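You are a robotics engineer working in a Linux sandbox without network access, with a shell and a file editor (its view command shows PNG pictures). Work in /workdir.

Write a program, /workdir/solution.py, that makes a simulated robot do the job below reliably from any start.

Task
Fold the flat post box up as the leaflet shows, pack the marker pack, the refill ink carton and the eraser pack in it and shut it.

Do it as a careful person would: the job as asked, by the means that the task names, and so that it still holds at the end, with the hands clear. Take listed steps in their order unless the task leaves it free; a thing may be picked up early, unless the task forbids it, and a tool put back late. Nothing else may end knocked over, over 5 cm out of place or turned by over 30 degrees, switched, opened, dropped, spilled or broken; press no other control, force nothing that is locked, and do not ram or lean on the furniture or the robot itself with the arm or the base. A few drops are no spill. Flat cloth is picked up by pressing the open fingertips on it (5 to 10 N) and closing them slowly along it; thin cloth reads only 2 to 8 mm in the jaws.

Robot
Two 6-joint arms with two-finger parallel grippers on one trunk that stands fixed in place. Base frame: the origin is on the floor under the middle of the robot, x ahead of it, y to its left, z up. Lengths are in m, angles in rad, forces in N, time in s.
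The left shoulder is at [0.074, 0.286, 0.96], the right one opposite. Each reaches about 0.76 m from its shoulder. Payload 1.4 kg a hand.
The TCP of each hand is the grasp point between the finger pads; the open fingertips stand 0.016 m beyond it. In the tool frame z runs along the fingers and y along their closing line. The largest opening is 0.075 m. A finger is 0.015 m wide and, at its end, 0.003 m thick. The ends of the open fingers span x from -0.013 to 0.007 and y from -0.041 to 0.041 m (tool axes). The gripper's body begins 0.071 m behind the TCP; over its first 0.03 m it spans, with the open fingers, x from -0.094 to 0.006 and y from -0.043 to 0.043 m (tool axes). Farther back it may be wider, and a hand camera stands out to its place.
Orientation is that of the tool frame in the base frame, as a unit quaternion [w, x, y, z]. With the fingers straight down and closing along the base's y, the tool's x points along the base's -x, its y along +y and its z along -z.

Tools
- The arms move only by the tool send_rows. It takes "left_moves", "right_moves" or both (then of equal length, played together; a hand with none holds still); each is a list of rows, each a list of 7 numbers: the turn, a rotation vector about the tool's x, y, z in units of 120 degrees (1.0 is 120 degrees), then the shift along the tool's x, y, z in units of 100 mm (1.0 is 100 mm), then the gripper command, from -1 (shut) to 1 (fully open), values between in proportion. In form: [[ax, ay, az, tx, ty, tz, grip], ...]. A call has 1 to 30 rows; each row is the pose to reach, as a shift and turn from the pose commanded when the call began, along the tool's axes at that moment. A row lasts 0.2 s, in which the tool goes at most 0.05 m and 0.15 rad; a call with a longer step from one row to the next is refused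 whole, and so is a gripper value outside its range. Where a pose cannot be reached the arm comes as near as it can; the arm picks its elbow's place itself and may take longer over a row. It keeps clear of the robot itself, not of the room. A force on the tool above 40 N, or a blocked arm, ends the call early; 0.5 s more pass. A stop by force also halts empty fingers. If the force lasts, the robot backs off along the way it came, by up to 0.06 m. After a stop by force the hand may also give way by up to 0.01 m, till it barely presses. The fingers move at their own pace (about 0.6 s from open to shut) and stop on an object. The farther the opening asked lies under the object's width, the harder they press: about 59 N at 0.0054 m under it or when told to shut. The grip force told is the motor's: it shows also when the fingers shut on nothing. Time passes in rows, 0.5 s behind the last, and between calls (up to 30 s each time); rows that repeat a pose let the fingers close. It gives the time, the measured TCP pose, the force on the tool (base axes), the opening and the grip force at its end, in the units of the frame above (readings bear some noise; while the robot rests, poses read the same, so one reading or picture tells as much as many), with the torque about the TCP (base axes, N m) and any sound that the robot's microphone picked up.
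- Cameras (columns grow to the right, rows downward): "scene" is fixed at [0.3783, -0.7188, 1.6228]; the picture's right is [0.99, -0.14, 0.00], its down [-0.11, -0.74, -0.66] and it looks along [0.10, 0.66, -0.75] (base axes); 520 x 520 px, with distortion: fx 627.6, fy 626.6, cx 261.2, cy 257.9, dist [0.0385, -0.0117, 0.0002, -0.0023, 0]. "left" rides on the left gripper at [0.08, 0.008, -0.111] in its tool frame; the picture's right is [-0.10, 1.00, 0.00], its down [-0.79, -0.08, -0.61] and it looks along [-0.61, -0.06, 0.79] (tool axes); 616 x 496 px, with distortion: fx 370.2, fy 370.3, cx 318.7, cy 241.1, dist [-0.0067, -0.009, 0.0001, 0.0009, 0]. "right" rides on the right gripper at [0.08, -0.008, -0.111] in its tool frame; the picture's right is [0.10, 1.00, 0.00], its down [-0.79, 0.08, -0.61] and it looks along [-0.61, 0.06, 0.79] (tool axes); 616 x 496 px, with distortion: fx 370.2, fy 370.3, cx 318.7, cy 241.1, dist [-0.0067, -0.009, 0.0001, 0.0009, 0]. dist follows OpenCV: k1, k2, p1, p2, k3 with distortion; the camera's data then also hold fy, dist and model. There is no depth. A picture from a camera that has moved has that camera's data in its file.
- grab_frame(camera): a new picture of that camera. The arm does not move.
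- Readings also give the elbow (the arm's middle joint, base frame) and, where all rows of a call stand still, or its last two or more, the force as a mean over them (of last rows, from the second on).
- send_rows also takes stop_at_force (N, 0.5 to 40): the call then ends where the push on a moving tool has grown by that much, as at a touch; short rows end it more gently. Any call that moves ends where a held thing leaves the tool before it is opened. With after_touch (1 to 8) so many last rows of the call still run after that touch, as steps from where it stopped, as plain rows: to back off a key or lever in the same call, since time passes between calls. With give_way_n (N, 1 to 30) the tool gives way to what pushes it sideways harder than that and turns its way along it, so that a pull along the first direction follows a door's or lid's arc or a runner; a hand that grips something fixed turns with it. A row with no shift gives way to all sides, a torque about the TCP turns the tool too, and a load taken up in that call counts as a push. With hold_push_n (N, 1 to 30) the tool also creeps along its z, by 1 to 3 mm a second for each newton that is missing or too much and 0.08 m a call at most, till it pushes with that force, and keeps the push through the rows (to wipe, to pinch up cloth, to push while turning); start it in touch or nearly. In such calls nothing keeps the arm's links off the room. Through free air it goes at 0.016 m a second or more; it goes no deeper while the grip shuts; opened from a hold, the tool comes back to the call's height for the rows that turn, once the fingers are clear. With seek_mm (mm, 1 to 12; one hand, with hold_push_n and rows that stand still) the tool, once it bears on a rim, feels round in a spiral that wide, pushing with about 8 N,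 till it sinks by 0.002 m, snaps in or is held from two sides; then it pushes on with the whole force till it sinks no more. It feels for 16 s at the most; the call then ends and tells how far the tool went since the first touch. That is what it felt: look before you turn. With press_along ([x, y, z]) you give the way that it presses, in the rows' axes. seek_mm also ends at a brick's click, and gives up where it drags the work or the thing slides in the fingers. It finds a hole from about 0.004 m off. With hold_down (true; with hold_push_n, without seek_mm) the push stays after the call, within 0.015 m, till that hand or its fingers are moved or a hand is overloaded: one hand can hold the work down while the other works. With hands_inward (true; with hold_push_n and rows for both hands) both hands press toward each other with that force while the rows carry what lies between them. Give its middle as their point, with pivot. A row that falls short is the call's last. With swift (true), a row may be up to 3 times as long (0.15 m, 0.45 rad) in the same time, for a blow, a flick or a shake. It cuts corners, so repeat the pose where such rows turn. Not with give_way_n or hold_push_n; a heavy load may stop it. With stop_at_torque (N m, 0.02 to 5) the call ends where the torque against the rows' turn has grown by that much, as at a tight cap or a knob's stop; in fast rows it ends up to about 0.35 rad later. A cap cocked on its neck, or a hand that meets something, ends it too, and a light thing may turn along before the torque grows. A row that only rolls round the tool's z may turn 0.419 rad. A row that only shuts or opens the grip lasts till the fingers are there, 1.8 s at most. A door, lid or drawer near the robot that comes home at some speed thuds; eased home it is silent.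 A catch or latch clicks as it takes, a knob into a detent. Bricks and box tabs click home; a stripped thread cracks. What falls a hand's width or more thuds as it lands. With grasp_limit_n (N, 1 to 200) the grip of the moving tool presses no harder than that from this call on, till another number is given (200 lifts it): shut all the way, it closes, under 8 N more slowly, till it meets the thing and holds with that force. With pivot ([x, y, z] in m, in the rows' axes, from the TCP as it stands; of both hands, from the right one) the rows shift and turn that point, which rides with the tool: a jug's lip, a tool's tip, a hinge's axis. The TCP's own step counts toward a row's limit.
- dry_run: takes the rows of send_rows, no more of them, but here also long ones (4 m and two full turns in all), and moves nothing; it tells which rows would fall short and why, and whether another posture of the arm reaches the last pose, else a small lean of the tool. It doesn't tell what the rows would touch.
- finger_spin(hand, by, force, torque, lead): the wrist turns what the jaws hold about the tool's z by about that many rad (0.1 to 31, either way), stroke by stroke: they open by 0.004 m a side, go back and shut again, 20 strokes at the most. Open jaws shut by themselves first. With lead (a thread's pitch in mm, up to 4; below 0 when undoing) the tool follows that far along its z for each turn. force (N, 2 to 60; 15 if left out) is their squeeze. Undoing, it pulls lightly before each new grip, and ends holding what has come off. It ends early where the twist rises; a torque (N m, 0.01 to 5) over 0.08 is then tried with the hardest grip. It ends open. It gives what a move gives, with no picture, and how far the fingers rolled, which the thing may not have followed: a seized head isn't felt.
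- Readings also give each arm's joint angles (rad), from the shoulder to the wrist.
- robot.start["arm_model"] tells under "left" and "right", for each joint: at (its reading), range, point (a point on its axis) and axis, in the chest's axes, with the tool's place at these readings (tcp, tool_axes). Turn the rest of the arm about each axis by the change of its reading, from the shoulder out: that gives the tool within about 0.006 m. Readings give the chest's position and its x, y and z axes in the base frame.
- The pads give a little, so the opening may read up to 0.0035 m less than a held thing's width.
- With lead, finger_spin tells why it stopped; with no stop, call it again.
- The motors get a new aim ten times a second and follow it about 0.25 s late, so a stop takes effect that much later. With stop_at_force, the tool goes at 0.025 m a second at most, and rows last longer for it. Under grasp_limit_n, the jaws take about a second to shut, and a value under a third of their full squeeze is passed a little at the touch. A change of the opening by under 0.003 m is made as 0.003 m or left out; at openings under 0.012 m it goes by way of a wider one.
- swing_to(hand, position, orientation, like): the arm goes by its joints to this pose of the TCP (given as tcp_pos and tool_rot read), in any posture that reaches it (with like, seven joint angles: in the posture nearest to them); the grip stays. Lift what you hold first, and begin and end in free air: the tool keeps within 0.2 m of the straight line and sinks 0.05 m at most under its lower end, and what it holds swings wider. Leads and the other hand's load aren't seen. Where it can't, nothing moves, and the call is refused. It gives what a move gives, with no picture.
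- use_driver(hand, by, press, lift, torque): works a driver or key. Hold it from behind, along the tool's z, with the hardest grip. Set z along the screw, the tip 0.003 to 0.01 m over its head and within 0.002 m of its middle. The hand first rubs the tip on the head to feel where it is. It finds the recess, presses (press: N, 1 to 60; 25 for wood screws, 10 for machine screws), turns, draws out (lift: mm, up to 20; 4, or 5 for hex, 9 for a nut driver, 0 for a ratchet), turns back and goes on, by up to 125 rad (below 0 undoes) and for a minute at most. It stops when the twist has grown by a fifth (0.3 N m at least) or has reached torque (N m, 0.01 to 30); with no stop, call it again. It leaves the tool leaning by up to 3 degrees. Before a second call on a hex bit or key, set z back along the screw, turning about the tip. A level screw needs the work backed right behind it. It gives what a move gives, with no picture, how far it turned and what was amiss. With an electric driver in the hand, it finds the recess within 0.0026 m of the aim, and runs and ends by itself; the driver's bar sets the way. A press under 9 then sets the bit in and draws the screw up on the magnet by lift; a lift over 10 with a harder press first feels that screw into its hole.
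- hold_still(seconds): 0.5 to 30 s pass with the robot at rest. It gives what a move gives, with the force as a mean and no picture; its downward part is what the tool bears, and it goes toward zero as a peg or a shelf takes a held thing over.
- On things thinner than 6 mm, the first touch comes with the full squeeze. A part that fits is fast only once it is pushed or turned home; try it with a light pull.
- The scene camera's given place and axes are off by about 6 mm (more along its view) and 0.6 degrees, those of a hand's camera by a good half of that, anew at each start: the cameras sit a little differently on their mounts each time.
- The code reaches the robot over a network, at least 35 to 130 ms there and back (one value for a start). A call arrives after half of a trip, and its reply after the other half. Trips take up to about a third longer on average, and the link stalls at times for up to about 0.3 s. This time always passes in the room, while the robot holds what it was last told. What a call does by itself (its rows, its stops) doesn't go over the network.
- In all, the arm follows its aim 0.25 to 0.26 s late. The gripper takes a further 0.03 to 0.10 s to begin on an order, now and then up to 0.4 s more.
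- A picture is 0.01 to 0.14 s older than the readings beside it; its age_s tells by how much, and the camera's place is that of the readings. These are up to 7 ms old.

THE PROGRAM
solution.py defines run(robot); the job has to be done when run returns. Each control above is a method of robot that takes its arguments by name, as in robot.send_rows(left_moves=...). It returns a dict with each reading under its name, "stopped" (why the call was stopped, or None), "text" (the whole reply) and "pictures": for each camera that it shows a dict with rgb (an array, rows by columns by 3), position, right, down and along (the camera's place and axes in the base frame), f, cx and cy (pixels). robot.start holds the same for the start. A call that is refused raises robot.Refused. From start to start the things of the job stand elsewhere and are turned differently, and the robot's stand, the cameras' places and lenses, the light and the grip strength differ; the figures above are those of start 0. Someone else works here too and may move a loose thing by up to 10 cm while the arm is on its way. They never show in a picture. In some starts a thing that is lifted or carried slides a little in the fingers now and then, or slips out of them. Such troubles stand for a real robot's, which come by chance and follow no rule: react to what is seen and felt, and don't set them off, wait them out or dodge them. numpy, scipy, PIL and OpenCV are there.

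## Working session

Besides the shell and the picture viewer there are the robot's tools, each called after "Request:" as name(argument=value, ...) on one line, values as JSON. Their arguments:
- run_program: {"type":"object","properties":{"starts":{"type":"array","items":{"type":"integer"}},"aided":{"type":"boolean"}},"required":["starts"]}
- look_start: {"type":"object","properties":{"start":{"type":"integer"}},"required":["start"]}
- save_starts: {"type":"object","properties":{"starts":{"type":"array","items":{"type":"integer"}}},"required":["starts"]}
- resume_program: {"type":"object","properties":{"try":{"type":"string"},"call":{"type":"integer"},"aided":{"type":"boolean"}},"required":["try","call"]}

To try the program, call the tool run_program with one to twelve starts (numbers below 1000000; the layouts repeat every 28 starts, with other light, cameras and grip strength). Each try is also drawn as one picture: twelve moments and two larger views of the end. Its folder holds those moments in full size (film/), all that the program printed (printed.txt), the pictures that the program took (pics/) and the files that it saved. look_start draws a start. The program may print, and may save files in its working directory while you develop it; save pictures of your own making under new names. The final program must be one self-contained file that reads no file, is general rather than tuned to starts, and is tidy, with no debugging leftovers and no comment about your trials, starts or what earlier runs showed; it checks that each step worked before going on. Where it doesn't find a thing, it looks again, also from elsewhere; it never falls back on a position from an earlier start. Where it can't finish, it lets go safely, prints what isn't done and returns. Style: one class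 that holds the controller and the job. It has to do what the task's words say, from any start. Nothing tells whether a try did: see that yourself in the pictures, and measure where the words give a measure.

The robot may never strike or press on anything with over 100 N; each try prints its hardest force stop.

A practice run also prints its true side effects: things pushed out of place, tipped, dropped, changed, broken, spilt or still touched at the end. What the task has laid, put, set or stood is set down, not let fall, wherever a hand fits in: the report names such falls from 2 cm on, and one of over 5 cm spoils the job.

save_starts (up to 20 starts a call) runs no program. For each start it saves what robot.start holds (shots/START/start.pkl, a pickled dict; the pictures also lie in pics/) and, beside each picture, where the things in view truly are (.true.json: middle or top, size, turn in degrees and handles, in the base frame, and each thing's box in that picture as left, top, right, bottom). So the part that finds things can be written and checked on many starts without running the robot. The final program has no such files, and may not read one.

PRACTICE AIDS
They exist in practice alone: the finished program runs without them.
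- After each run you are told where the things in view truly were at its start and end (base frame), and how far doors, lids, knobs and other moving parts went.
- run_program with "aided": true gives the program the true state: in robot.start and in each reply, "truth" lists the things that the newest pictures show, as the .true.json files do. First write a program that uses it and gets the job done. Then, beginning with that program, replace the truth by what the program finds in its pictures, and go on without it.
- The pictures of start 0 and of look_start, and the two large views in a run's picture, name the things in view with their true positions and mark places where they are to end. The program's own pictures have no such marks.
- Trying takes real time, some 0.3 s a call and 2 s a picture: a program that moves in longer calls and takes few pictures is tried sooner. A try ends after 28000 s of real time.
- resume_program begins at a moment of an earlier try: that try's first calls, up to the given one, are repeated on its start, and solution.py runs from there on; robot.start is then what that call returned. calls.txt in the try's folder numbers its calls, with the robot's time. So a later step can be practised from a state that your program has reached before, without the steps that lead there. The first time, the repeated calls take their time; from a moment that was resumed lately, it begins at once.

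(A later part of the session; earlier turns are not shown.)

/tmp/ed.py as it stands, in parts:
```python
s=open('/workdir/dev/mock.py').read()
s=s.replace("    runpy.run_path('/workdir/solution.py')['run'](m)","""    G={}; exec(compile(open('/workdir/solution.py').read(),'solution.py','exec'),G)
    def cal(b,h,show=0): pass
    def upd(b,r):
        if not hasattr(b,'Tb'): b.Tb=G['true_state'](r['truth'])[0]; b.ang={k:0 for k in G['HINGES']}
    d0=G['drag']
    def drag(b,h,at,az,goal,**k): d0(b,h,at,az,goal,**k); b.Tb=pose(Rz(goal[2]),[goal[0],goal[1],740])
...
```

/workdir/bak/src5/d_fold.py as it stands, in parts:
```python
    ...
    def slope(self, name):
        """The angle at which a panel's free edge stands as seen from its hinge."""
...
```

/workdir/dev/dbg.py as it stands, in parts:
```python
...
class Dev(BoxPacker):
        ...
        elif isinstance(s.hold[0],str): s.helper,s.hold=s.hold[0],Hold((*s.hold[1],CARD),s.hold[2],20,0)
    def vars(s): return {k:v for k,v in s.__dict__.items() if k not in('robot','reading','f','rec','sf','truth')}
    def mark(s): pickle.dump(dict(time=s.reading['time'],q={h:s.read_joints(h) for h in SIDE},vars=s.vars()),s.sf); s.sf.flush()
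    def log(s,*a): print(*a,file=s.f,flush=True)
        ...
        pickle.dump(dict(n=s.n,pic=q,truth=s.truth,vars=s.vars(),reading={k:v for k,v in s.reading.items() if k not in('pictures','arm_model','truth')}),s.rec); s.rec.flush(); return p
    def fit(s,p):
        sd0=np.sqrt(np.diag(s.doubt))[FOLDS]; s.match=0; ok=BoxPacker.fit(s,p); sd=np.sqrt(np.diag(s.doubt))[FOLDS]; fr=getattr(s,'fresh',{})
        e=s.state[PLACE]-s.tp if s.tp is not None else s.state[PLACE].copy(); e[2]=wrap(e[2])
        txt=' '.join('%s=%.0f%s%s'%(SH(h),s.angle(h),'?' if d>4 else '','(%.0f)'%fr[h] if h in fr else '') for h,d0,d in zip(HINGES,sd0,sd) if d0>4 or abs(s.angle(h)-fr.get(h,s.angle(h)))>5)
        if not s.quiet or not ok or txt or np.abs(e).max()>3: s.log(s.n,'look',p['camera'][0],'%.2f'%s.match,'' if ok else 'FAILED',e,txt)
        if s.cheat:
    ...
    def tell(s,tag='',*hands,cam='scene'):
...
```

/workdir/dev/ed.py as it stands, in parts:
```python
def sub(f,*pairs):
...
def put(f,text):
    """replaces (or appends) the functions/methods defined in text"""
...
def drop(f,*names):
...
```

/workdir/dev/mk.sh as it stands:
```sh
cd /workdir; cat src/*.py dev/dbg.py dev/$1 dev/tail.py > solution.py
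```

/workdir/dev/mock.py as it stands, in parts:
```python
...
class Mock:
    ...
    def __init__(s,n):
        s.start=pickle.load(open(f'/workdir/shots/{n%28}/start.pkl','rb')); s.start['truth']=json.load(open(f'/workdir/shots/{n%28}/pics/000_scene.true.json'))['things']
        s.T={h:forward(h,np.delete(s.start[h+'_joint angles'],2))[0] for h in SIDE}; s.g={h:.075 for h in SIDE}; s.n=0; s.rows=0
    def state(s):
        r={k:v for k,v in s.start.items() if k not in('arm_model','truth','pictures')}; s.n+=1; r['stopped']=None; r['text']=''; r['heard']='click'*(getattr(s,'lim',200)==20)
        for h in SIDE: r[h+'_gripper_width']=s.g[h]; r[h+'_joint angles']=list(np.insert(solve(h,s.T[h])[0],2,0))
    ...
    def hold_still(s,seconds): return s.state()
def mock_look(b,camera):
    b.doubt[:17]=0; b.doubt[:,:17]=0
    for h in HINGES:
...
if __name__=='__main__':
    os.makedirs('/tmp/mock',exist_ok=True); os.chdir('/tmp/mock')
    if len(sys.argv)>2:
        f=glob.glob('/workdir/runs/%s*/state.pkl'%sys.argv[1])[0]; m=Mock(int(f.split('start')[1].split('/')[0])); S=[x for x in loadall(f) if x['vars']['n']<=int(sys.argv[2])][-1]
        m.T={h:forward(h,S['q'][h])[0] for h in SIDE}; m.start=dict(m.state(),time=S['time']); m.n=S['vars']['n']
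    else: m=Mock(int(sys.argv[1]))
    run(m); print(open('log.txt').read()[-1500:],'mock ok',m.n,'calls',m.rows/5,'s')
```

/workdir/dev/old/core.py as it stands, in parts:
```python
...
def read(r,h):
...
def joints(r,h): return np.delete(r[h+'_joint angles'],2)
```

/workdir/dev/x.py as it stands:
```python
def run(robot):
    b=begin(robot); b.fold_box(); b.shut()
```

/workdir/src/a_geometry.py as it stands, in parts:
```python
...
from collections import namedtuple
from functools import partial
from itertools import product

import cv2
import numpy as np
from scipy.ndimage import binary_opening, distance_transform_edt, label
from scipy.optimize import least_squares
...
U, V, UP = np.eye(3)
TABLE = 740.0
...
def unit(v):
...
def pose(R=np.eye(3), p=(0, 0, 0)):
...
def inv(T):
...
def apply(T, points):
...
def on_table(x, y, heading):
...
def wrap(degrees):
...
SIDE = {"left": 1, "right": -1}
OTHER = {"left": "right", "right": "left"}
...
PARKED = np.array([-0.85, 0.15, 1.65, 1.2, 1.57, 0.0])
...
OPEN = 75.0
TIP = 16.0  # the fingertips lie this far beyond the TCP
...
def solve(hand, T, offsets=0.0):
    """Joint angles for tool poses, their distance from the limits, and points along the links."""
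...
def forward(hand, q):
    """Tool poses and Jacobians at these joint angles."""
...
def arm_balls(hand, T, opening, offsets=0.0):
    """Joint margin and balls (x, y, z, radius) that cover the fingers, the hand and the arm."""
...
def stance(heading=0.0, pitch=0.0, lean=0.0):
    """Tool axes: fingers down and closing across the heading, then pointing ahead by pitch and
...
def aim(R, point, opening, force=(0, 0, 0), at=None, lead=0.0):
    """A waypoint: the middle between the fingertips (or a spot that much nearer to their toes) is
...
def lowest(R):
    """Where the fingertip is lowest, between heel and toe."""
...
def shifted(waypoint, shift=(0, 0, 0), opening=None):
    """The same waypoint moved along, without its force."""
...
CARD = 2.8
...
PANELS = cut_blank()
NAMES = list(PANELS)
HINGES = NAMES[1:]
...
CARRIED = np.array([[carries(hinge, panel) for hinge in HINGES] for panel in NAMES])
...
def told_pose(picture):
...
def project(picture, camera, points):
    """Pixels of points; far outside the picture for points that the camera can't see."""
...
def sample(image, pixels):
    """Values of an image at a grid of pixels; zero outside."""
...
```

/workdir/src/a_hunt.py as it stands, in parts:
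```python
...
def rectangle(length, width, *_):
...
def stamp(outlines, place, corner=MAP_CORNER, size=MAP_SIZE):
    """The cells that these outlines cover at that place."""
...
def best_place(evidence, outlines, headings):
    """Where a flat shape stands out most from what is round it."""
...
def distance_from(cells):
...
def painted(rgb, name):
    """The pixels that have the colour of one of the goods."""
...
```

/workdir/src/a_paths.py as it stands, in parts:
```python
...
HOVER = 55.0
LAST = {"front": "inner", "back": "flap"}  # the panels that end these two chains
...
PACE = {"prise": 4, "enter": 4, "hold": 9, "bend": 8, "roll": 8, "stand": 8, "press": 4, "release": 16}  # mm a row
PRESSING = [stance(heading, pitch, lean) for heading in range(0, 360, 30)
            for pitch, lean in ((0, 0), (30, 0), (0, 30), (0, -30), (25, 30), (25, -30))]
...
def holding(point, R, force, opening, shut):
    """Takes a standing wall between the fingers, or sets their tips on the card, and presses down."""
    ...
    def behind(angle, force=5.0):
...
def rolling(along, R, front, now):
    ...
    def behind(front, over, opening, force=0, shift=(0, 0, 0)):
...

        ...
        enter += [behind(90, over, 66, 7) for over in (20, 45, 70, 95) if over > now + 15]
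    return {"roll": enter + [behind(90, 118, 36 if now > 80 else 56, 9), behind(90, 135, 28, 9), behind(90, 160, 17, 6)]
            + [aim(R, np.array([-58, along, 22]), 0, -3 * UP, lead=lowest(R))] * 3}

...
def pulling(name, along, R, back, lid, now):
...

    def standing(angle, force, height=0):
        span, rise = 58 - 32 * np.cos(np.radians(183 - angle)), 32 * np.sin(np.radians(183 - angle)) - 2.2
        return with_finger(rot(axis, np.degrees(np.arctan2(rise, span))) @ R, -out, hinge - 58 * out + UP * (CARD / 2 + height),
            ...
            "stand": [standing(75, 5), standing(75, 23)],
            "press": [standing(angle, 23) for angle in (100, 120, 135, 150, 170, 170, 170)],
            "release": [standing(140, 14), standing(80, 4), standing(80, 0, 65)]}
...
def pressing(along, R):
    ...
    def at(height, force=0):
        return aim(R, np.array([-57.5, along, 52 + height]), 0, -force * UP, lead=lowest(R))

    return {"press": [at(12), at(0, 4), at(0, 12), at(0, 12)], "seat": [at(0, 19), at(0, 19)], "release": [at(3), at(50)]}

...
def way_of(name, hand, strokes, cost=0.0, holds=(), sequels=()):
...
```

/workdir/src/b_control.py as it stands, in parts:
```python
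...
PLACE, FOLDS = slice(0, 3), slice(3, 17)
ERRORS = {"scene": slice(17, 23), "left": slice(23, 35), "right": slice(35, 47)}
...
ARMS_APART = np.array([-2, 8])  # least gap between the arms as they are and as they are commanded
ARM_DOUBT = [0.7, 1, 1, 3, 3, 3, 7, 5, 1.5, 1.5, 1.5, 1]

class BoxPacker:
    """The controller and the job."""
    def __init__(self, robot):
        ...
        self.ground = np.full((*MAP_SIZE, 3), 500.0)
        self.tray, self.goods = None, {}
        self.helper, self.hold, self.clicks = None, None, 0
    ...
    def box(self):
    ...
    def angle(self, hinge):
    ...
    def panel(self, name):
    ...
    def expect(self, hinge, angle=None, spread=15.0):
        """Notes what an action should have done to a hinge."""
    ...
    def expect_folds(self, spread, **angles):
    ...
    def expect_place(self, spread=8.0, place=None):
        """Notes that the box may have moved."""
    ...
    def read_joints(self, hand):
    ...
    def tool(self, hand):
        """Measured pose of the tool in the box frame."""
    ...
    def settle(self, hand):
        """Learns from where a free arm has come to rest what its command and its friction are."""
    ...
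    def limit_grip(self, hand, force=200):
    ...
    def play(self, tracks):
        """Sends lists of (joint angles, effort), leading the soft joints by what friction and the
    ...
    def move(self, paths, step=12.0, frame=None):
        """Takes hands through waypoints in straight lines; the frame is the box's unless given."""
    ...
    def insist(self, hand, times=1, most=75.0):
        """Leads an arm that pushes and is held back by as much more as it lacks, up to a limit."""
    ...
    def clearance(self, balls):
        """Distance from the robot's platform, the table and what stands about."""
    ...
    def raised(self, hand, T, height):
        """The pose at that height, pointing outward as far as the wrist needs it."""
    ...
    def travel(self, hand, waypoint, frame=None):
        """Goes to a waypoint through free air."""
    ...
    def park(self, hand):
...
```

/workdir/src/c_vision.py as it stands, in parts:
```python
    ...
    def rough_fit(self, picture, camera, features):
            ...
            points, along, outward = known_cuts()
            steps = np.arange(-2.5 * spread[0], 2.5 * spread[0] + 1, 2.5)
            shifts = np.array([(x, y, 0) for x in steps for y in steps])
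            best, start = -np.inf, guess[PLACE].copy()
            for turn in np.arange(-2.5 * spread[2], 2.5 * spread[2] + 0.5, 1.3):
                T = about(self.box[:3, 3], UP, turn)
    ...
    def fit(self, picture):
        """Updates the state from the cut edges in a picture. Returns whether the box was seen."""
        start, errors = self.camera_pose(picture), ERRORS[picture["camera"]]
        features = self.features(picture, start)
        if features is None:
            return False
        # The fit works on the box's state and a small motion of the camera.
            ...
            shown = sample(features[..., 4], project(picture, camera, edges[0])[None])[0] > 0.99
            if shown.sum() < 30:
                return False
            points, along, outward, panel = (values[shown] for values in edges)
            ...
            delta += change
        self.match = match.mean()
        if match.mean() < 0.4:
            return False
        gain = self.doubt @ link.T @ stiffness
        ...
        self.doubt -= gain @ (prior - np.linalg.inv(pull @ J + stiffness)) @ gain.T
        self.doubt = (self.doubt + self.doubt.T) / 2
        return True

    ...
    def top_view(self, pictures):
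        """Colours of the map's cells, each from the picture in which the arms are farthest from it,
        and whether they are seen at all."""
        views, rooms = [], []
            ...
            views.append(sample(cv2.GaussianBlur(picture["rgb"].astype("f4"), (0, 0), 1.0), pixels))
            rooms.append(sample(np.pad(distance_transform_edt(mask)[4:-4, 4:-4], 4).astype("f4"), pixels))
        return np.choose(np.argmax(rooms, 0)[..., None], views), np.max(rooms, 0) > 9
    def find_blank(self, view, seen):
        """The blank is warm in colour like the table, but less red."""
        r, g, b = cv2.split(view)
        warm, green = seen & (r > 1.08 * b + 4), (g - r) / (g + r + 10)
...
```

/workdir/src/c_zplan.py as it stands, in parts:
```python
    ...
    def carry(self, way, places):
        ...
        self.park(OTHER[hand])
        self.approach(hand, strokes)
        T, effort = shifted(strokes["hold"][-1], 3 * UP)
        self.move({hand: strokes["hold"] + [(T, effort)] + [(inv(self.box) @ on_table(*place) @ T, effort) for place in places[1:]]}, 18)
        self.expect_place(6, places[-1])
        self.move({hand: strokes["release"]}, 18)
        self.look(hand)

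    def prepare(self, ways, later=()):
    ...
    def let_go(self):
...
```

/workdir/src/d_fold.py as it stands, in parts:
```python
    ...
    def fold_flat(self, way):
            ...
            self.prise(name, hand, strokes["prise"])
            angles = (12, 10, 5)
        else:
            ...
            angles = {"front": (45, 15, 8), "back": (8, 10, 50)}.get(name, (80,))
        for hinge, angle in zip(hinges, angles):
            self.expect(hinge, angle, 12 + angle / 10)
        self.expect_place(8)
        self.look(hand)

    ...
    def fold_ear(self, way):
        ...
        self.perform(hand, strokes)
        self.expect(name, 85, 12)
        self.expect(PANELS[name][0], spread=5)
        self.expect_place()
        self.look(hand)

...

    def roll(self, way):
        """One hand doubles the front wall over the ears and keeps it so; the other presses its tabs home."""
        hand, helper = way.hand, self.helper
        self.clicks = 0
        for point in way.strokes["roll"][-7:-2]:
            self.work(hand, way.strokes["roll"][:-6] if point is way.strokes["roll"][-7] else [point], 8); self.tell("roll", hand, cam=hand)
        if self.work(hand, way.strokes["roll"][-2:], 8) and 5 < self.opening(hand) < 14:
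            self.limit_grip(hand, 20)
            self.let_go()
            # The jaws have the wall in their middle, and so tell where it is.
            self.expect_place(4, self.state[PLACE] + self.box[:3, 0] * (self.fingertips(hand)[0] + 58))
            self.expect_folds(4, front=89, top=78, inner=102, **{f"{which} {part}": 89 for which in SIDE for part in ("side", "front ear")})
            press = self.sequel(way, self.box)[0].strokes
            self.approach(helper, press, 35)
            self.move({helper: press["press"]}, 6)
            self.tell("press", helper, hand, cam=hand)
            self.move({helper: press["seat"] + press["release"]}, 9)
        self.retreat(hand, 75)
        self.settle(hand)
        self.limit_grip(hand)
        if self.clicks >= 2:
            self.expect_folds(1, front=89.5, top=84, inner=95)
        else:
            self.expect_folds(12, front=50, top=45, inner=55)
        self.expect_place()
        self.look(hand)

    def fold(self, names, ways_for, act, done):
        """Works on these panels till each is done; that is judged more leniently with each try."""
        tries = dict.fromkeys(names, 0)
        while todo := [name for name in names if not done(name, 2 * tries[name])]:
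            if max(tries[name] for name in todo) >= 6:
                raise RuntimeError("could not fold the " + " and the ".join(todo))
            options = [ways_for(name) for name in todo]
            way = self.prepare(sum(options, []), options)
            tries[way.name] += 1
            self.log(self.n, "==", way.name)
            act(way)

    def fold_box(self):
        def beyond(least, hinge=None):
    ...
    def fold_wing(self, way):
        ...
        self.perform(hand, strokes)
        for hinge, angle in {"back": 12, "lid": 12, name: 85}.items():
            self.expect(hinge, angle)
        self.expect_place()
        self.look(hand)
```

```bash
cd /workdir && python - <<'E'
exec(open('/workdir/dev/ed.py').read())
# ---- vision
sub('src/c_vision.py','''"""Updates the state from the cut edges in a picture. Returns whether the box was seen."""''','''"""Updates the state from the cut edges in a picture. Returns how well each point on them matches."""''',
'''        if features is None:
            return False''','''        if features is None:
            return np.zeros(1)''','''            if shown.sum() < 30:
                return False''','''            if shown.sum() < 30:
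                return np.zeros(1)''','''        self.match = match.mean()
        if match.mean() < 0.4:
            return False''','''        if match.mean() < MATCH:
            return np.zeros(1)''','''self.doubt.T) / 2
        return True''','''self.doubt.T) / 2
        return match''',
'2.5 * spread[0] + 1, 2.5)','2.5 * spread[0] + 1, max(2.5, spread[0] / 8))','2.5 * spread[2] + 0.5, 1.3)','2.5 * spread[2] + 0.5, max(1.3, spread[2] / 6))')
sub('src/b_control.py','ARM_DOUBT =','MATCH = 0.4  # the box counts as seen if this share of its edges is found\nARM_DOUBT =',
'self.tray, self.goods = None, {}','self.tray, self.goods, self.packed, self.picture = None, {}, set(), None')
put('src/c_vision.py','''
    def look(self, camera, *guesses):
        """Fits the box to a new picture, from whichever guess at its hinges suits that best, and
        searches farther round if none suits well. Returns whether the box was seen."""
        picture = self.picture = self.grab(camera)
        if camera in SIDE and picture["opening"] > 25 and len(self.mount_shifts[camera]) < 7:
            self.mount_shifts[camera].append(self.measure_mount(picture))
            self.mount_error[camera] = np.median(self.mount_shifts[camera], 0)
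        before = self.state, self.doubt

        def attempt(guess, moved=False):
            self.state, self.doubt = map(np.copy, before)
            self.expect_folds(13, **guess)
            if moved:
                self.expect_place(42)
            match = self.fit(picture)
            return (match - MATCH).sum() * (0.6 if moved else 1) - 8 * moved, match.mean(), guess, self.state, self.doubt

        best = max(map(attempt, guesses or [{}]), key=itemgetter(0))
        if best[1] < 0.6:
            best = max(best, attempt(best[2], True), key=itemgetter(0))
        _, match, _, self.state, self.doubt = best
        self.match = match
        return match > 0

    def peer(self, hand, point):
        """Brings a hand's camera over a point on the table."""
        base = np.array([60, 300 * SIDE[hand]])
        out = point[:2] - base
        T = pose(stance(np.degrees(np.arctan2(out[1], out[0]))), (*base + unit(out) * np.clip(np.hypot(*out) - 70, 240, 430), 0))
        self.park(OTHER[hand])
        self.travel(hand, (self.raised(hand, T, TABLE + 190), [OPEN]), np.eye(4))

    def refind(self, *guesses):
        """Looks for the box with the arms out of the way, and then from above."""
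        self.let_go()
        for hand in SIDE:
            self.park(hand)
        self.expect_place()
        seen = self.look("scene", *guesses)
        for hand in sorted(SIDE, key=lambda hand: -SIDE[hand] * self.box[1, 3]):
            self.peer(hand, self.box[:3, 3])
            if self.look(hand, *guesses):
                return
        if not seen:
            raise RuntimeError("lost sight of the box")

    def inspect(self, hand, *guesses):
        """Looks at what a step has made of the hinges; from elsewhere too if that stays in doubt."""
        hinges = CARRIED[NAMES.index(list(guesses[0])[-1])]
        self.expect_place()
        for camera in (hand, "scene"):
            if self.look(camera, *guesses) and hinges @ self.doubt[FOLDS, FOLDS] @ hinges < 36:
                return
        self.refind(*guesses)

    def seek(self, name):
        """Looks for one of the goods over the tray, round the box and all over the table."""
        for point in (self.goods.get(name, self.tray), self.box[:3, 3], self.tray):
            for hand in sorted(SIDE, key=lambda hand: -SIDE[hand] * point[1]):
                self.peer(hand, point)
                if self.spot(name, self.grab(hand)) or self.spot(name, self.grab("scene")):
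                    return
        raise RuntimeError("could not find the " + name)

    def survey(self):
        """Looks at the table with the arms in several postures, and finds the blank and the free room."""
        def view(camera):
            picture = self.grab(camera)
            return picture, self.unhidden(picture, self.camera_pose(picture))

        for swings in ((-0.85, 0.3), (-0.5, 0.5), (-1.1, 0.0)):
            views = []
            for swing in swings:
                for hand in SIDE:
                    self.travel(hand, (forward(hand, np.r_[swing, PARKED[1:]])[0], [OPEN]), np.eye(4))
                views.append(view("scene"))
            self.find_blank(*self.top_view(views))
            seen = [self.fit(picture).any() for picture, _ in views[-1:]] + [self.look(hand) for hand in SIDE]
            if sum(seen) > 1:
                return self.map_table(self.top_view(views), self.top_view(views + [view(hand) for hand in SIDE]))
        raise RuntimeError("could not find the flat box")

    def map_table(self, scene, merged):
        """Finds the table's front edge and the tray; whatever else is not bare wood may be tall."""
        (r, g, b), seen = cv2.split(merged[0]), scene[1]
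        blank = stamp([panel[3] for panel in PANELS.values()], self.state[PLACE]) > 0
        warmth = (r - b) / (r + b + 10)
        warm = (warmth > np.median(warmth[blank & seen]) - 0.1) & (r > 0.3 * np.median(r[blank & seen]))
        edge = MAP[..., 0] - MAP[np.argmax((warm & seen).sum(1) > 0.6 * seen.sum(1) + 10), 0, 0]
        felt = ~warm & (edge > 0) & (g > 1.15 * r) & (g < np.median(g[blank & seen]))
        evidence = merged[1] * (felt + 2 * sum(painted(merged[0], name) for name in GOODS) - 0.5 * warm)
        self.tray = best_place(evidence, [rectangle(*TRAY)], range(0, 180, 5))
        tray = distance_from(stamp([rectangle(*TRAY)], self.tray) > 0)
        other = binary_closing(binary_opening(seen & ~warm & ~blank & (edge > 40) & (tray > 40)), iterations=7)
        tall = distance_from(binary_fill_holes(binary_opening(other, iterations=6)))
        self.ground = np.dstack([edge, np.minimum(tray, tall), tall])
''')
sub('src/c_vision.py','''            rooms.append(sample(np.pad(distance_transform_edt(mask)[4:-4, 4:-4], 4).astype("f4"), pixels))''',
'''            room = sample(np.pad(distance_transform_edt(mask)[4:-4, 4:-4], 4).astype("f4"), pixels)
            rooms.append(np.minimum(room, 9.5) if picture["camera"] in SIDE else room)''',
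'''each from the picture in which the arms are farthest from it,
        and whether they are seen at all."""''','''each from the scene picture in which the arms are farthest from
        it or else from a hand's, and whether they are seen at all."""''',
'''[self.fit(picture).any() for picture, _ in views[-1:]] + [self.look(hand) for hand in SIDE]''','''[self.look(camera) for camera in ERRORS]''',
'self.map_table(self.top_view(views), self.top_view(views + [view(hand) for hand in SIDE]))','self.map_table(*self.top_view(views + [view(hand) for hand in SIDE]), self.top_view(views)[1])',
'def map_table(self, scene, merged):','def map_table(self, view, shown, seen):','(r, g, b), seen = cv2.split(merged[0]), scene[1]','r, g, b = cv2.split(view)','merged[1] *','shown *','merged[0]','view',
'''        other = binary_closing(binary_opening(seen & ~warm & ~blank & (edge > 40) & (tray > 40)), iterations=7)
        tall = distance_from(binary_fill_holes(binary_opening(other, iterations=6)))''','''        other = binary_fill_holes(seen & ~warm & ~blank & (edge > 40) & (tray > 40))
        tall = distance_from(binary_opening(other, iterations=4))''')
sub('src/a_geometry.py','binary_opening, distance_transform_edt, label','binary_fill_holes, binary_opening, distance_transform_edt','from itertools import product\n','from itertools import product\nfrom operator import itemgetter\n')

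# ---- planning
put('src/c_zplan.py','''
    def approach(self, hand, strokes, height=HOVER):
        """Hovers over the start of the strokes and looks. Returns whether the box is where it was."""
        hover, place = shifted(next(iter(strokes.values()))[0], UP * height), self.state[PLACE].copy()
        self.travel(hand, hover)
        if not self.look(hand) or np.abs(self.state[PLACE] - place).max() > 30:
            return False
        self.move({hand: [hover]}, step=6)
        self.settle(hand)
        return True

    def prepare(self, ways, later=()):
        """Moves the box if it must, sets the helping hand on it and hovers with the working one."""
        sure = False
        for _ in range(9):
            way, hold = self.best_way(ways, self.state[PLACE], 0 if self.hold else 8)
            if not way:
                self.let_go() if self.hold else self.relocate(ways, later)
                continue
            self.log("way", way.name, way.hand, next(iter(way.strokes.values()))[0][0][:3, 2], *([np.array(hold.point[:2]), hold.R[:, 2]] if hold and not self.hold else []))
            if not self.hold:
                self.park(way.hand if hold else OTHER[way.hand])
            if hold and not self.hold and (self.approach(OTHER[way.hand], holding(*hold), 65) or sure):
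                self.helper, self.hold = OTHER[way.hand], hold
                self.move({self.helper: holding(*hold)["hold"]}, PACE["hold"])
                self.expect_place()
            if hold is self.hold and (self.approach(way.hand, way.strokes) or sure):
                return way
            self.refind()
            sure = True
        raise RuntimeError("could not bring the box within reach")
''')
sub('src/c_zplan.py','''        self.approach(hand, strokes)
        T, effort''','''        if not self.approach(hand, strokes):
            return self.refind()
        T, effort''','''        self.move({hand: strokes["release"]}, 18)
        self.look(hand)''','''        self.move({hand: strokes["release"]}, 18)
        if not self.look(hand):
            self.refind()''')

# ---- paths
sub('src/a_paths.py','''behind(90, 135, 28, 9), behind(90, 160, 17, 6)]
            + [aim(R, np.array([-58, along, 22]), 0, -3 * UP, lead=lowest(R))] * 3}''','''behind(90, 135, 30, 9)],
            "squeeze": [aim(R, np.array([u, along, 16]), opening, -force * UP, lead=lowest(R))
                        for u, opening, force in ((-50, 28, 7), (-54, 18, 5), (-58, 0, 2), (-58, 0, 2), (-58, 0, 2))]}''',
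'''np.array([-57.5, along, 52 + height]), 0, -force * UP, lead=lowest(R))''','''np.array([-55, along, 52 + height]), 4, -force * UP, lead=lowest(R))''',
'"seat": [at(0, 19), at(0, 19)], "release": [at(3), at(50)]}','"seat": [at(0, 22), at(0, 22)], "release": [at(3), at(50)]}',
'''    def standing(angle, force, height=0):
        span, rise = 58 - 32 * np.cos(np.radians(183 - angle)), 32 * np.sin(np.radians(183 - angle)) - 2.2''',
'''    def standing(angle, force, height=0, lever=32):
        span, rise = 58 - lever * np.cos(np.radians(183 - angle)), 32 * np.sin(np.radians(183 - angle)) - 2.2''',
'''for angle in (100, 120, 135, 150, 170, 170, 170)],''','''for angle in (100, 120, 135, 150, 170)] + [standing(178, 23, lever=40)] * 3,''')
put('src/a_paths.py','''
def picking(name, R):
    """Takes one of the goods across its width, in its own frame."""
    def at(z, opening):
        return aim(R, (GRIP_HEIGHT + z + abs(R[2, 1]) * wide / 2.5) * UP, opening)

    wide = GOODS[name][1] + 22
    return {"view": [at(75, OPEN)], "reach": [at(30, wide), at(0, wide)], "grip": [at(0, 0)] * 3, "lift": [at(95, 0)]}

def placing(name, R):
    """Lowers one of the goods clear of the walls, shifts it to its place and sets it down."""
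    def at(u, z, opening=0, force=0):
        return aim(R, np.array([u, v, CARD + GRIP_HEIGHT + z]), opening, -force * UP)

    (entry, rest, v), loose = SLOTS[name], GOODS[name][1] + 7
    return {"lower": [at(entry, 55), at(entry, 5), at(rest, 2), at(rest, 0, 0, 2)],
            "release": [at(rest, 0, loose)] * 3 + [at(rest, 22, loose), at(entry, 60, loose), at(0, 95, OPEN)]}
''')
sub('src/a_paths.py','PRESSING =','''GRIP_HEIGHT, GRIP_FORCE = 6.0, 14.0  # of the fingertips on the goods
SLOTS = dict(zip(GOODS, ((14, 25, 0), (-21, -23, 39), (-22, -23, -41))))  # u on the way down, u at rest, v
PRESSING =''')

# ---- steps
sub('src/d_fold.py','''        for hinge, angle in zip(hinges, angles):
            self.expect(hinge, angle, 12 + angle / 10)
        self.expect_place(8)
        self.look(hand)''','''        self.inspect(hand, dict(zip(hinges, angles)), dict(zip(hinges, otherwise)))''',
'angles = (12, 10, 5)','angles, otherwise = (10, 10, 5), (35, 25, 5)','''(80,))
''','''(80,))
            otherwise = self.chain(LAST.get(name, name)) + 10
''','''        self.expect(name, 85, 12)
        self.expect(PANELS[name][0], spread=5)
        self.expect_place()
        self.look(hand)''','''        self.expect(PANELS[name][0], spread=5)
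        self.inspect(hand, {name: 85}, {name: 20})''','''        for hinge, angle in {"back": 12, "lid": 12, name: 85}.items():
            self.expect(hinge, angle)
        self.expect_place()
        self.look(hand)''','''        self.inspect(hand, *({"back": 8, "lid": 12, name: angle} for angle in (88, 25)))''')
drop('src/d_fold.py','fold')
put('src/d_fold.py','''
    def roll(self, way):
        """One hand doubles the front wall over the ears and keeps it so; the other presses its tabs home."""
        hand, helper, squeeze = way.hand, self.helper, way.strokes["squeeze"]
        self.clicks = 0
        self.work(hand, way.strokes["roll"], 8)
        self.tell("roll", hand, cam=hand)
        for lower in (0, 5, 8):
            if self.opening(hand) > 12:
                self.work(hand, [(pose(p=-lower * UP) @ T, effort) for T, effort in squeeze], 8)
                self.tell("squeeze", hand, cam=hand)
        if 5 < self.opening(hand) < 14:
            self.let_go()
            # The jaws have the wall in their middle, and so tell where it is.
            self.expect_place(4, self.state[PLACE] + self.box[:3, 0] * (self.fingertips(hand)[0] + 58))
            self.expect_folds(4, front=89, top=78, inner=102, **{f"{which} {part}": 89 for which in SIDE for part in ("side", "front ear")})
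            press = self.sequel(way, self.box)[0].strokes
            self.approach(helper, press, 35)
            for shift in (0, -4, 4):
                frame = self.box @ pose(p=shift * U)
                self.move({helper: press["press"]}, 6, frame)
                self.set_jaws(hand, 13)
                self.tell("press", helper, hand, cam=hand)
                self.move({helper: press["seat"]}, 9, frame)
                self.set_jaws(hand, 0, 13, 0)
                self.tell("seat", helper, hand, cam=hand)
                self.move({helper: press["release"]}, 12, frame)
                if self.clicks >= 2:
                    break
        self.retreat(hand, 75)
        self.settle(hand)
        if self.clicks >= 2:
            self.expect_folds(1, front=89.5, top=84, inner=95)
            self.expect_place()
            self.look(hand)
        else:
            self.inspect(hand, {"front": 52, "top": 48, "inner": 48}, {"front": 89, "top": 80, "inner": 98})

    def repeat(self, names, ways_for, act, done):
        """Works on these things till each is done; that is judged more leniently with each try."""
        tries = dict.fromkeys(names, 0)
        while todo := [name for name in names if not done(name, 2 * max(tries[name] - 1, 0))]:
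            if max(tries[name] for name in todo) >= 7:
                raise RuntimeError("failed with the " + " and the ".join(todo))
            options = [ways_for(name) for name in todo]
            way = self.prepare(sum(options, []), options)
            tries[way.name] += 1
            self.log(self.n, "==", way.name)
            act(way)

    def beyond(self, least, hinge=None):
        return lambda name, slack: self.angle(hinge or name) > least - slack

    def fold_walls(self):
        self.repeat([which + " side" for which in SIDE], self.flat_ways, self.fold_flat, self.beyond(80))
        self.repeat([name for name in NAMES if "ear" in name], self.ear_ways, self.fold_ear, self.beyond(76))
        self.repeat(["front"], self.flat_ways, self.fold_flat, self.beyond(35))
        self.repeat(["inner"], self.roll_ways, self.roll, lambda *_: self.clicks >= 2)

    def fold_lid(self):
        self.repeat(["back"], self.flat_ways, self.fold_flat, self.beyond(42, "flap"))
        self.repeat([which + " wing" for which in SIDE], self.wing_ways, self.fold_wing, self.beyond(84))

    def lower_lid(self, hand, slope):
        """Lets the fingertips sink till the lid has that slope. Returns whether it gave way."""
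        T = self.tool(hand)
        tips = apply(T, TIP * UP)
        while self.lid_slope(hand) > slope + 1.5:
            tips = tips - UP * np.clip((self.lid_slope(hand) - slope) / 2.5, 1.5, 4)
            if self.fingertips(hand)[2] - tips[2] > 32 or tips[2] < 20 or not self.work(hand, [aim(T[:3, :3], tips, 0, -3.5 * UP)], 4):
                return False
        return True

    def bring_lid_over(self, hand, strokes):
        self.work(hand, strokes["enter"] + strokes["raise"], 8)
        for point in strokes["bend"]:
            self.work(hand, [point], 8)
            self.insist(hand, 2, 30)
        self.reading = self.robot.hold_still(seconds=6)
        self.tell("half", hand, self.helper)
        self.extra[hand] *= 0
        return self.work(hand, strokes["slide"], 6) and self.lower_lid(hand, 36)

    def tuck_flap(self, way):
        """The helping hand leaves the box and pushes the flap in while the lid sinks."""
        hand, helper = way.hand, self.helper
        self.let_go()
        self.tell("free", hand, helper)
        if not self.lower_lid(hand, 29) or self.lid_slope(hand) < 14:
            return self.lid_slope(hand) < 14
        self.expect("back", 89, 2)
        self.expect("lid", 90 - self.lid_slope(hand), 4.5)
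        self.expect("flap", spread=5)
        tuck = self.sequel(way, self.box)[0].strokes
        self.travel(helper, tuck["enter"][0])
        self.move({helper: tuck["enter"]}, 8)
        self.look(helper)
        self.lower_lid(hand, (self.lid_slope(hand) + self.turn("lid") - 180) / 2 + 26)
        self.tell("low", hand, helper)
        self.move({helper: tuck["push"]}, 4)
        self.insist(helper, 2, 20)
        self.tell("tuck", hand, helper)
        R, tips = self.tool(hand)[:3, :3], self.fingertips(hand)
        for force in (10, 14, 18):
            if self.lid_slope(hand) > 14:
                self.move({hand: [aim(R, tips - (2, 0, 7), 0, -force * UP)], helper: tuck["follow"]}, 4)
                self.tell("in", hand, helper)
        self.move({hand: [aim(R, self.fingertips(hand), 0, -7 * UP)], helper: tuck["release"]})
        self.settle(helper)
        return self.lid_slope(hand) < 16

    def press_lid(self, hand):
        """Presses the lid home and holds it there till its creases have set."""
        R, (u, v, _) = self.tool(hand)[:3, :3], self.fingertips(hand)
        for force in (8, 11, 14, 18):
            if self.lid_slope(hand) > 0 or force < 12:
                self.move({hand: [aim(R, np.array([u - 2, v, 50]), 0, -force * UP)]}, 4)
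        self.tell("home", hand)
        self.reading = self.robot.hold_still(seconds=20)

    def shut(self):
        """One hand brings the lid down; the other holds the box, then pushes the flap in."""
        for _ in range(5):
            self.fold_lid()
            way = self.prepare(self.shut_ways())
            self.log(self.n, "== shut")
            tucked = self.bring_lid_over(way.hand, way.strokes) and self.tuck_flap(way)
            if tucked:
                self.press_lid(way.hand)
            here = self.tool(way.hand), [0]
            self.move({way.hand: [shifted(here, (back * (not tucked), 0, height)) for back, height in ((0, 2), (4, 8), (50, 40), (90, 110))]})
            self.settle(way.hand)
            self.tell("end", way.hand)
            self.refind(*({"back": back, "lid": lid, "flap": flap} for back, lid, flap in ((88, 90, 86), (52, 28, 57), (70, 55, 65))))
            if self.turn("lid") > 174 and self.angle("flap") > 70:
                return
        raise RuntimeError("the lid does not stay shut")
''')
drop('src/d_fold.py','fold_box')
put('src/b_control.py','''
    def set_jaws(self, hand, *openings):
        self.play({hand: [(self.joints[hand], np.r_[opening, self.effort[hand][1:]]) for opening in np.repeat(openings, 2)]})
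''')
open('/workdir/src/e_pack.py','w').write('''
    # ------------------------------------------------------------ packing

    def best_pick(self, name, hand, pitch):
        """The strokes that pick one of the goods up with the least lean, and the room that they have."""
        frame, now, rated = self.lying(self.goods[name]), self.box @ self.tool(hand), []
        for heading, lean in product((0, 180), (0, -8, 8, -16, 16)):
            strokes = picking(name, stance(heading, pitch, lean))
            poses = frame @ [strokes[key][0][0] for key in ("grip", "lift")]
            room = 300 * solve(hand, poses, np.radians(self.state[ERRORS[hand]][:6]))[1].min() - 10
            rated.append((min(room, 20) - abs(lean) / 2 + 3 * poses[0, :3, 0] @ now[:3, 0], room, strokes))
        return max(rated, key=itemgetter(0))[1:]

    def pack_ways(self, name):
        rooms = {(hand, pitch): self.best_pick(name, hand, pitch)[0] for hand, pitch in product(SIDE, (8, 22, 38))}
        return [way_of(name, hand, placing(name, stance(heading, pitch)), pitch / 50)
                for (hand, pitch), heading in product(rooms, (90, -90)) if rooms[hand, pitch] >= min(12, max(rooms.values()))]

    def pick(self, name, hand, pitch):
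        """Follows one of the goods till it lies right under the hand, and lifts it."""
        for _ in range(4):
            place = self.goods[name]
            self.travel(hand, self.best_pick(name, hand, pitch)[1]["view"][0], self.lying(place))
            if not self.spot(name, self.grab(hand)):
                return False
            if np.hypot(*(self.goods[name] - place)[:2]) < 7:
                break
        strokes, frame = self.best_pick(name, hand, pitch)[1], self.lying(self.goods[name])
        reached = self.move({hand: strokes["reach"]}, 8, frame)
        self.limit_grip(hand, GRIP_FORCE)
        self.tell("reach", cam=hand)
        return reached and self.move({hand: strokes["grip"] + strokes["lift"]}, 12, frame) and self.holds(name, hand)

    def holds(self, name, hand):
        return GOODS[name][2] - 6 < self.opening(hand) < GOODS[name][1] + 4

    def inside(self, name):
        """Whether one of the goods lies in the box and leaves room for the wings and the flap."""
        corners = apply(inv(self.box) @ self.lying(self.goods[name]), CORNERS * GOODS[name])
        return (np.abs(corners[:, :2] - (5, 0)) < (54, 84)).all()

    def pack(self, way):
        name, hand, strokes = way[:3]
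        held = self.pick(name, hand, np.degrees(np.arccos(-strokes["lower"][0][0][2, 2])))
        if held:
            self.approach(hand, strokes, 40) or self.approach(hand, strokes, 55)
            held = self.holds(name, hand) and self.move({hand: strokes["lower"]}, 7) and self.holds(name, hand)
            self.move({hand: strokes["release"]}, 9)
        else:
            self.retreat(hand)
        self.settle(hand)
        self.limit_grip(hand)
        if not held:
            return self.seek(name)
        self.expect_place(4)
        self.look(hand)
        self.packed = {good for good in self.packed | {name} if not self.spot(good, self.picture) or self.inside(good)}

    def pack_goods(self):
        for name in [*GOODS] * 3:
            if name not in self.packed:
                self.let_go()
                self.seek(name)
                self.repeat([name], self.pack_ways, self.pack, lambda good, _: good in self.packed)

    # ------------------------------------------------------------ the job

    def stand_clear(self):
        self.let_go()
        for hand in SIDE:
            if self.fingertips(hand)[2] < 55:
                self.retreat(hand)
        for hand in [*SIDE] * 2:
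            with suppress(RuntimeError):
                self.park(hand)

    def run(self):
        steps = {"finding the flat box": self.survey, "folding the walls": self.fold_walls,
                 "folding the lid's flap and wings": self.fold_lid, "packing the goods": self.pack_goods,
                 "shutting the box": self.shut}
        try:
            for what in list(steps):
                steps[what]()
                del steps[what]
            print("The box is folded, packed and shut.")
        except (RuntimeError, self.robot.Refused) as trouble:
            print(f"Stopped: {trouble}. Not done: {', '.join(steps)}.")
        finally:
            self.stand_clear()


def run(robot):
    BoxPacker(robot).run()
''')
sub('src/a_geometry.py','from functools','from contextlib import suppress\nfrom functools')
sub('dev/dbg.py','''    def fit(s,p):
        sd0=np.sqrt(np.diag(s.doubt))[FOLDS]; s.match=0; ok=BoxPacker.fit(s,p); sd''','''    def spot(s,k,p):
        ok=BoxPacker.spot(s,k,p); t=[t for t in s.truth or [] if t['name']==k]; o=[]
        if t:
            P=np.r_[np.array(t[0]['centre'][:2])*1000,t[0]['yaw']]; q=apply(inv(on_table(*s.tp)),np.array(t[0]['centre'])*1000)
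            if ok: e=s.goods[k]-P; e[2]=wrap(2*e[2])/2; o=[e.round()]
            if np.abs(q).max()<120: o+=['in',q.round(),round(wrap(2*(P[2]-s.tp[2]-90))/2),t[0].get('tilt')]
        s.log(s.n,'spot',k[:6],p['camera'][0],*([] if ok else ['FAILED']),*o); return ok
    def refind(s,*g): s.log(s.n,'REFIND'); BoxPacker.refind(s,*g)
    def look(s,camera,*g):
        sd0=np.sqrt(np.diag(s.doubt))[FOLDS]+[9*bool(g and h in g[0]) for h in HINGES]; s.match=0; ok=BoxPacker.look(s,camera,*g); p=s.picture; sd''',
"'sf','truth')}","'sf','truth','picture')}",'np.abs(e).max()>3: s.log','np.abs(e).max()>5 or s.match<.6: s.log',"'FAILED',e,txt)","'FAILED',e.round(),txt)")
put('dev/dbg.py','''
def begin(robot):
    b=Dev(robot); b.quiet=True
    global print
    print=lambda *a,**k: builtins.print(*a,**k) if k else b.log(*a)
    return b
''')
sub('dev/mock.py','def mock_look(b,camera):\n','''def mock_survey(b):
    p=dict(b.reading['pictures']['scene'],camera='scene'); P=[(p,b.unhidden(p,b.camera_pose(p)))]; H=[dict(b.reading['pictures'][h],camera=h,joints=b.read_joints(h),opening=75) for h in SIDE]
    b.expect_place(1,b.tp); b.map_table(*b.top_view(P+[(p,b.unhidden(p,b.camera_pose(p))) for p in H]),b.top_view(P)[1])
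    m=[t for t in b.truth if t['name'] in('marker pack','eraser pack')]; c=np.array([t['centre'][:2] for t in m])*1000; d=c[1]-c[0]
    if np.hypot(*b.tray[:2]-c.mean(0))>40:
        b.tray=np.r_[c.mean(0),np.degrees(np.arctan2(d[1],d[0]))]; t=distance_from(stamp([rectangle(*TRAY)],b.tray)>0); tall=distance_from((b.ground[...,2]==0)&(t>60)); b.ground[...,1:]=np.dstack([np.minimum(t,tall),tall]); b.log('mock tray')
def mock_spot(b,k,p):
    t=[t for t in b.truth if t['name']==k][0]; b.goods[k]=np.r_[np.array(t['centre'][:2])*1000,t['yaw']]; return True
Dev.survey=mock_survey; Dev.spot=mock_spot; Dev.holds=Dev.inside=lambda *a:True
def mock_look(b,camera,*g):
    if g: b.expect_folds(0,**g[0])
''',"json.load(open(f'/workdir/shots/{n%28}/pics/000_scene.true.json'))['things']","list({t['name']:t for c in ERRORS for t in json.load(open(f'/workdir/shots/{n%28}/pics/000_{c}.true.json'))['things']}.values())",
"'click'*(getattr(s,'lim',200)==20)","'click'*2*any(abs(g-.013)<1e-4 for g in s.g.values())","time=S['time']);","time=S['time'],truth=m.start['truth']);","run(m); print(","run(m); builtins.print(")
open('/workdir/dev/x.py','w').write('''def run(robot):
    b=begin(robot)
    if b.n: b.survey=lambda:0
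    b.run()
''')
E
sh dev/mk.sh x.py && time python dev/mock.py 0 | cut -c1-150
```

```text
   0.5 -0.9]
6 == left side
way left side left [ 0.1 -0.3 -1. ]
12 == left side
carry to [415.7 128.5 -14.3] left 0 
way right side right [ 0.4  0.2 -0.9] [-20.   58.5] [ 0.4 -0.3 -0.9]
41 == right side
call 44 arms gap -7
way right side right [ 0.4  0.3 -0.9]
47 == right side
way right front ear right [-0.2  0.1 -1. ] [205  60] [ 0.4 -0.2 -0.9]
74 == right front ear
carry to [415.7 128.5  93.7] left 0 
way left back ear left [ 0. -0. -1.] [-145    0] [ 0.5 -0.  -0.9]
92 == left back ear
way right back ear left [-0. -0. -1.]
99 == right back ear
way left front ear right [-0.2 -0.1 -1. ] [150 -60] [-0. -0. -1.]
111 == left front ear
way front right [ 0.2 -0.4 -0.9] [28.4  0. ] [-0.4 -0.2 -0.9]
123 == front
call 126 arms gap 10
call 127 arms gap -4
way front right [ 0.6 -0.4 -0.7]
130 == front
way inner right [ 0.  -0.6 -0.8] [ 8 30] [-0.4  0.3 -0.9]
146 == inner
way back left [-0.2 -0.1 -1. ] [20  0] [ 0.4 -0.3 -0.9]
163 == back
way back left [-0.6 -0.1 -0.8]
170 == back
carry to [566.   23.7 141.7] left 1 
way left wing left [-0.2 -0.7 -0.7] [-58  55] [-0.  -0.6 -0.8]
188 == left wing
way right wing left [-0.7  0.4 -0.6]
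198 == right wing
way marker pack right [ 0.  -0.6 -0.8]
211 == marker pack
way refill ink carton right [ 0.  -0.6 -0.8]
223 == refill ink carton
carry to [516.   23.7 117.7] left 0 
way eraser pack right [ 0.  -0.6 -0.8]
241 == eraser pack
way lid left [-0.6 -0.  -0.8] [-55.5   0. ] [ 0.5 -0.5 -0.7]
255 == shut
269 REFIND
The box is folded, packed and shut.
 mock ok 273 calls 545.2 s
real	0m17.483s
user	0m16.738s
sys	0m0.926s
```

```bash
cd /workdir && sed -i "s#os.makedirs('/tmp/mock',exist_ok=True); os.chdir('/tmp/mock')#d='/tmp/mock/'+sys.argv[1]; os.makedirs(d,exist_ok=True); os.chdir(d)#" dev/mock.py && cat > dev/mockall.sh <<'E'
cd /workdir; export OMP_NUM_THREADS=1 OPENBLAS_NUM_THREADS=1
echo ${@:-$(seq 0 27)} | tr ' ' '\n' | xargs -P2 -I{} sh -c 'python dev/mock.py {} > /tmp/mock/{}.out 2>&1'
for n in ${@:-$(seq 0 27)}; do echo -n "$n: c$(grep -c carry /tmp/mock/$n/log.txt) $(grep -E 'Stopped|CRASH|Error' /tmp/mock/$n.out | cut -c1-250 | sed 's/Not done.*//') $(grep -c 'at limit' /tmp/mock/$n.out | sed 's/^0$//')| "; done
E
time sh dev/mockall.sh
```

```text
0: c4  | 1: c1 Stopped: no free way for the right arm.  | 2: c6  | 3: c4  | 4: c8  | 5: c8  | 6: c1 Stopped: no free way for the right arm.  | 7: c2 Stopped: found no place where the arms reach the front.  | 8: c9  | 9: c7  | 10: c2 Stopped: no free way for the right arm.  | 11: c9  | 12: c3 Stopped: no free way for the right arm.  | 13: c6  | 14: c9  | 15: c1 Stopped: no free way for the right arm.  | 16: c2 Stopped: no free way for the right arm.  | 17: c0 Stopped: found no place where the arms reach the left side.  | 18: c9  | 19: c0 Stopped: no free way for the right arm.  | 20: c8  | 21: c2 Stopped: found no place where the arms reach the front.  | 22: c7  | 23: c3 Stopped: no free way for the right arm.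  | 24: c0 Stopped: found no place where the arms reach the left side.  | 25: c1 Stopped: no free way for the right arm.  | 26: c9  | 27: c2 Stopped: no free way for the right arm.  | 
real	5m10.195s
user	9m29.629s
sys	0m29.156s
```

```bash
cd /workdir && cat > /tmp/o.py <<'E'
import sys; sys.argv=['x']
exec(open('/workdir/dev/mock.py').read().split("if __name__")[0])
os.chdir('/tmp/mock'); ims=[]
for n in (1,6,19,15,7,21,17,24):
    b=begin(Mock(n)); b.survey()
    try:
        if n in(1,6,19,15): b.fold_walls()
    except RuntimeError as e:
        tb=e.__traceback__; names=[]
        while tb.tb_next: tb=tb.tb_next; names.append(tb.tb_frame.f_code.co_name)
        L=tb.tb_frame.f_locals; h=L['hand']; m,balls=arm_balls(h,np.array(L['poses']),75)
        builtins.print(n,names,round(L['lack']),b.clearance(balls).round()[::2],(m*300).min().round())
    p=dict(b.robot.start['pictures']['scene'],camera='scene'); im=sample(p['rgb'],project(p,told_pose(p),MAP)); g=b.ground
    im[(g[...,1]>0)&(g[...,1]<7)]=(0,255,0); im[(g[...,2]>0)&(g[...,2]<7)]=(255,0,255); im[np.abs(g[...,0])<3]=(0,255,255); ims.append(im[::-1,::-1])
cv2.imwrite('/workdir/v/a.png',np.vstack([np.hstack(ims[:4]),np.hstack(ims[4:])])[...,::-1])
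E
python /tmp/o.py
```

```text
1 ['fold_walls', 'repeat', 'prepare', 'park', 'travel'] 15 [ 35.  47.  41.  43.  64.  92. 128. 143. 143. 143. 143. 143. 143. 143. 143. 143.] 101.0
6 ['fold_walls', 'repeat', 'prepare', 'park', 'travel'] 77 [ 56. 105. 111. 116. 109. 109. 121. 133. 136. 139. 141. 143.] 101.0
19 ['fold_walls', 'repeat', 'prepare', 'park', 'travel'] 32 [  3.  28.  20.  25.  61.  66.  97. 137. 143. 143. 143. 143. 143. 143. 143. 143. 143.] 101.0
15 ['fold_walls', 'repeat', 'prepare', 'relocate', 'carry', 'park', 'travel'] 36 [  5.   4.   7.  28.  51.  61.  85. 123. 143. 143. 143. 143. 143. 143. 143. 143. 143.] 36.0
```

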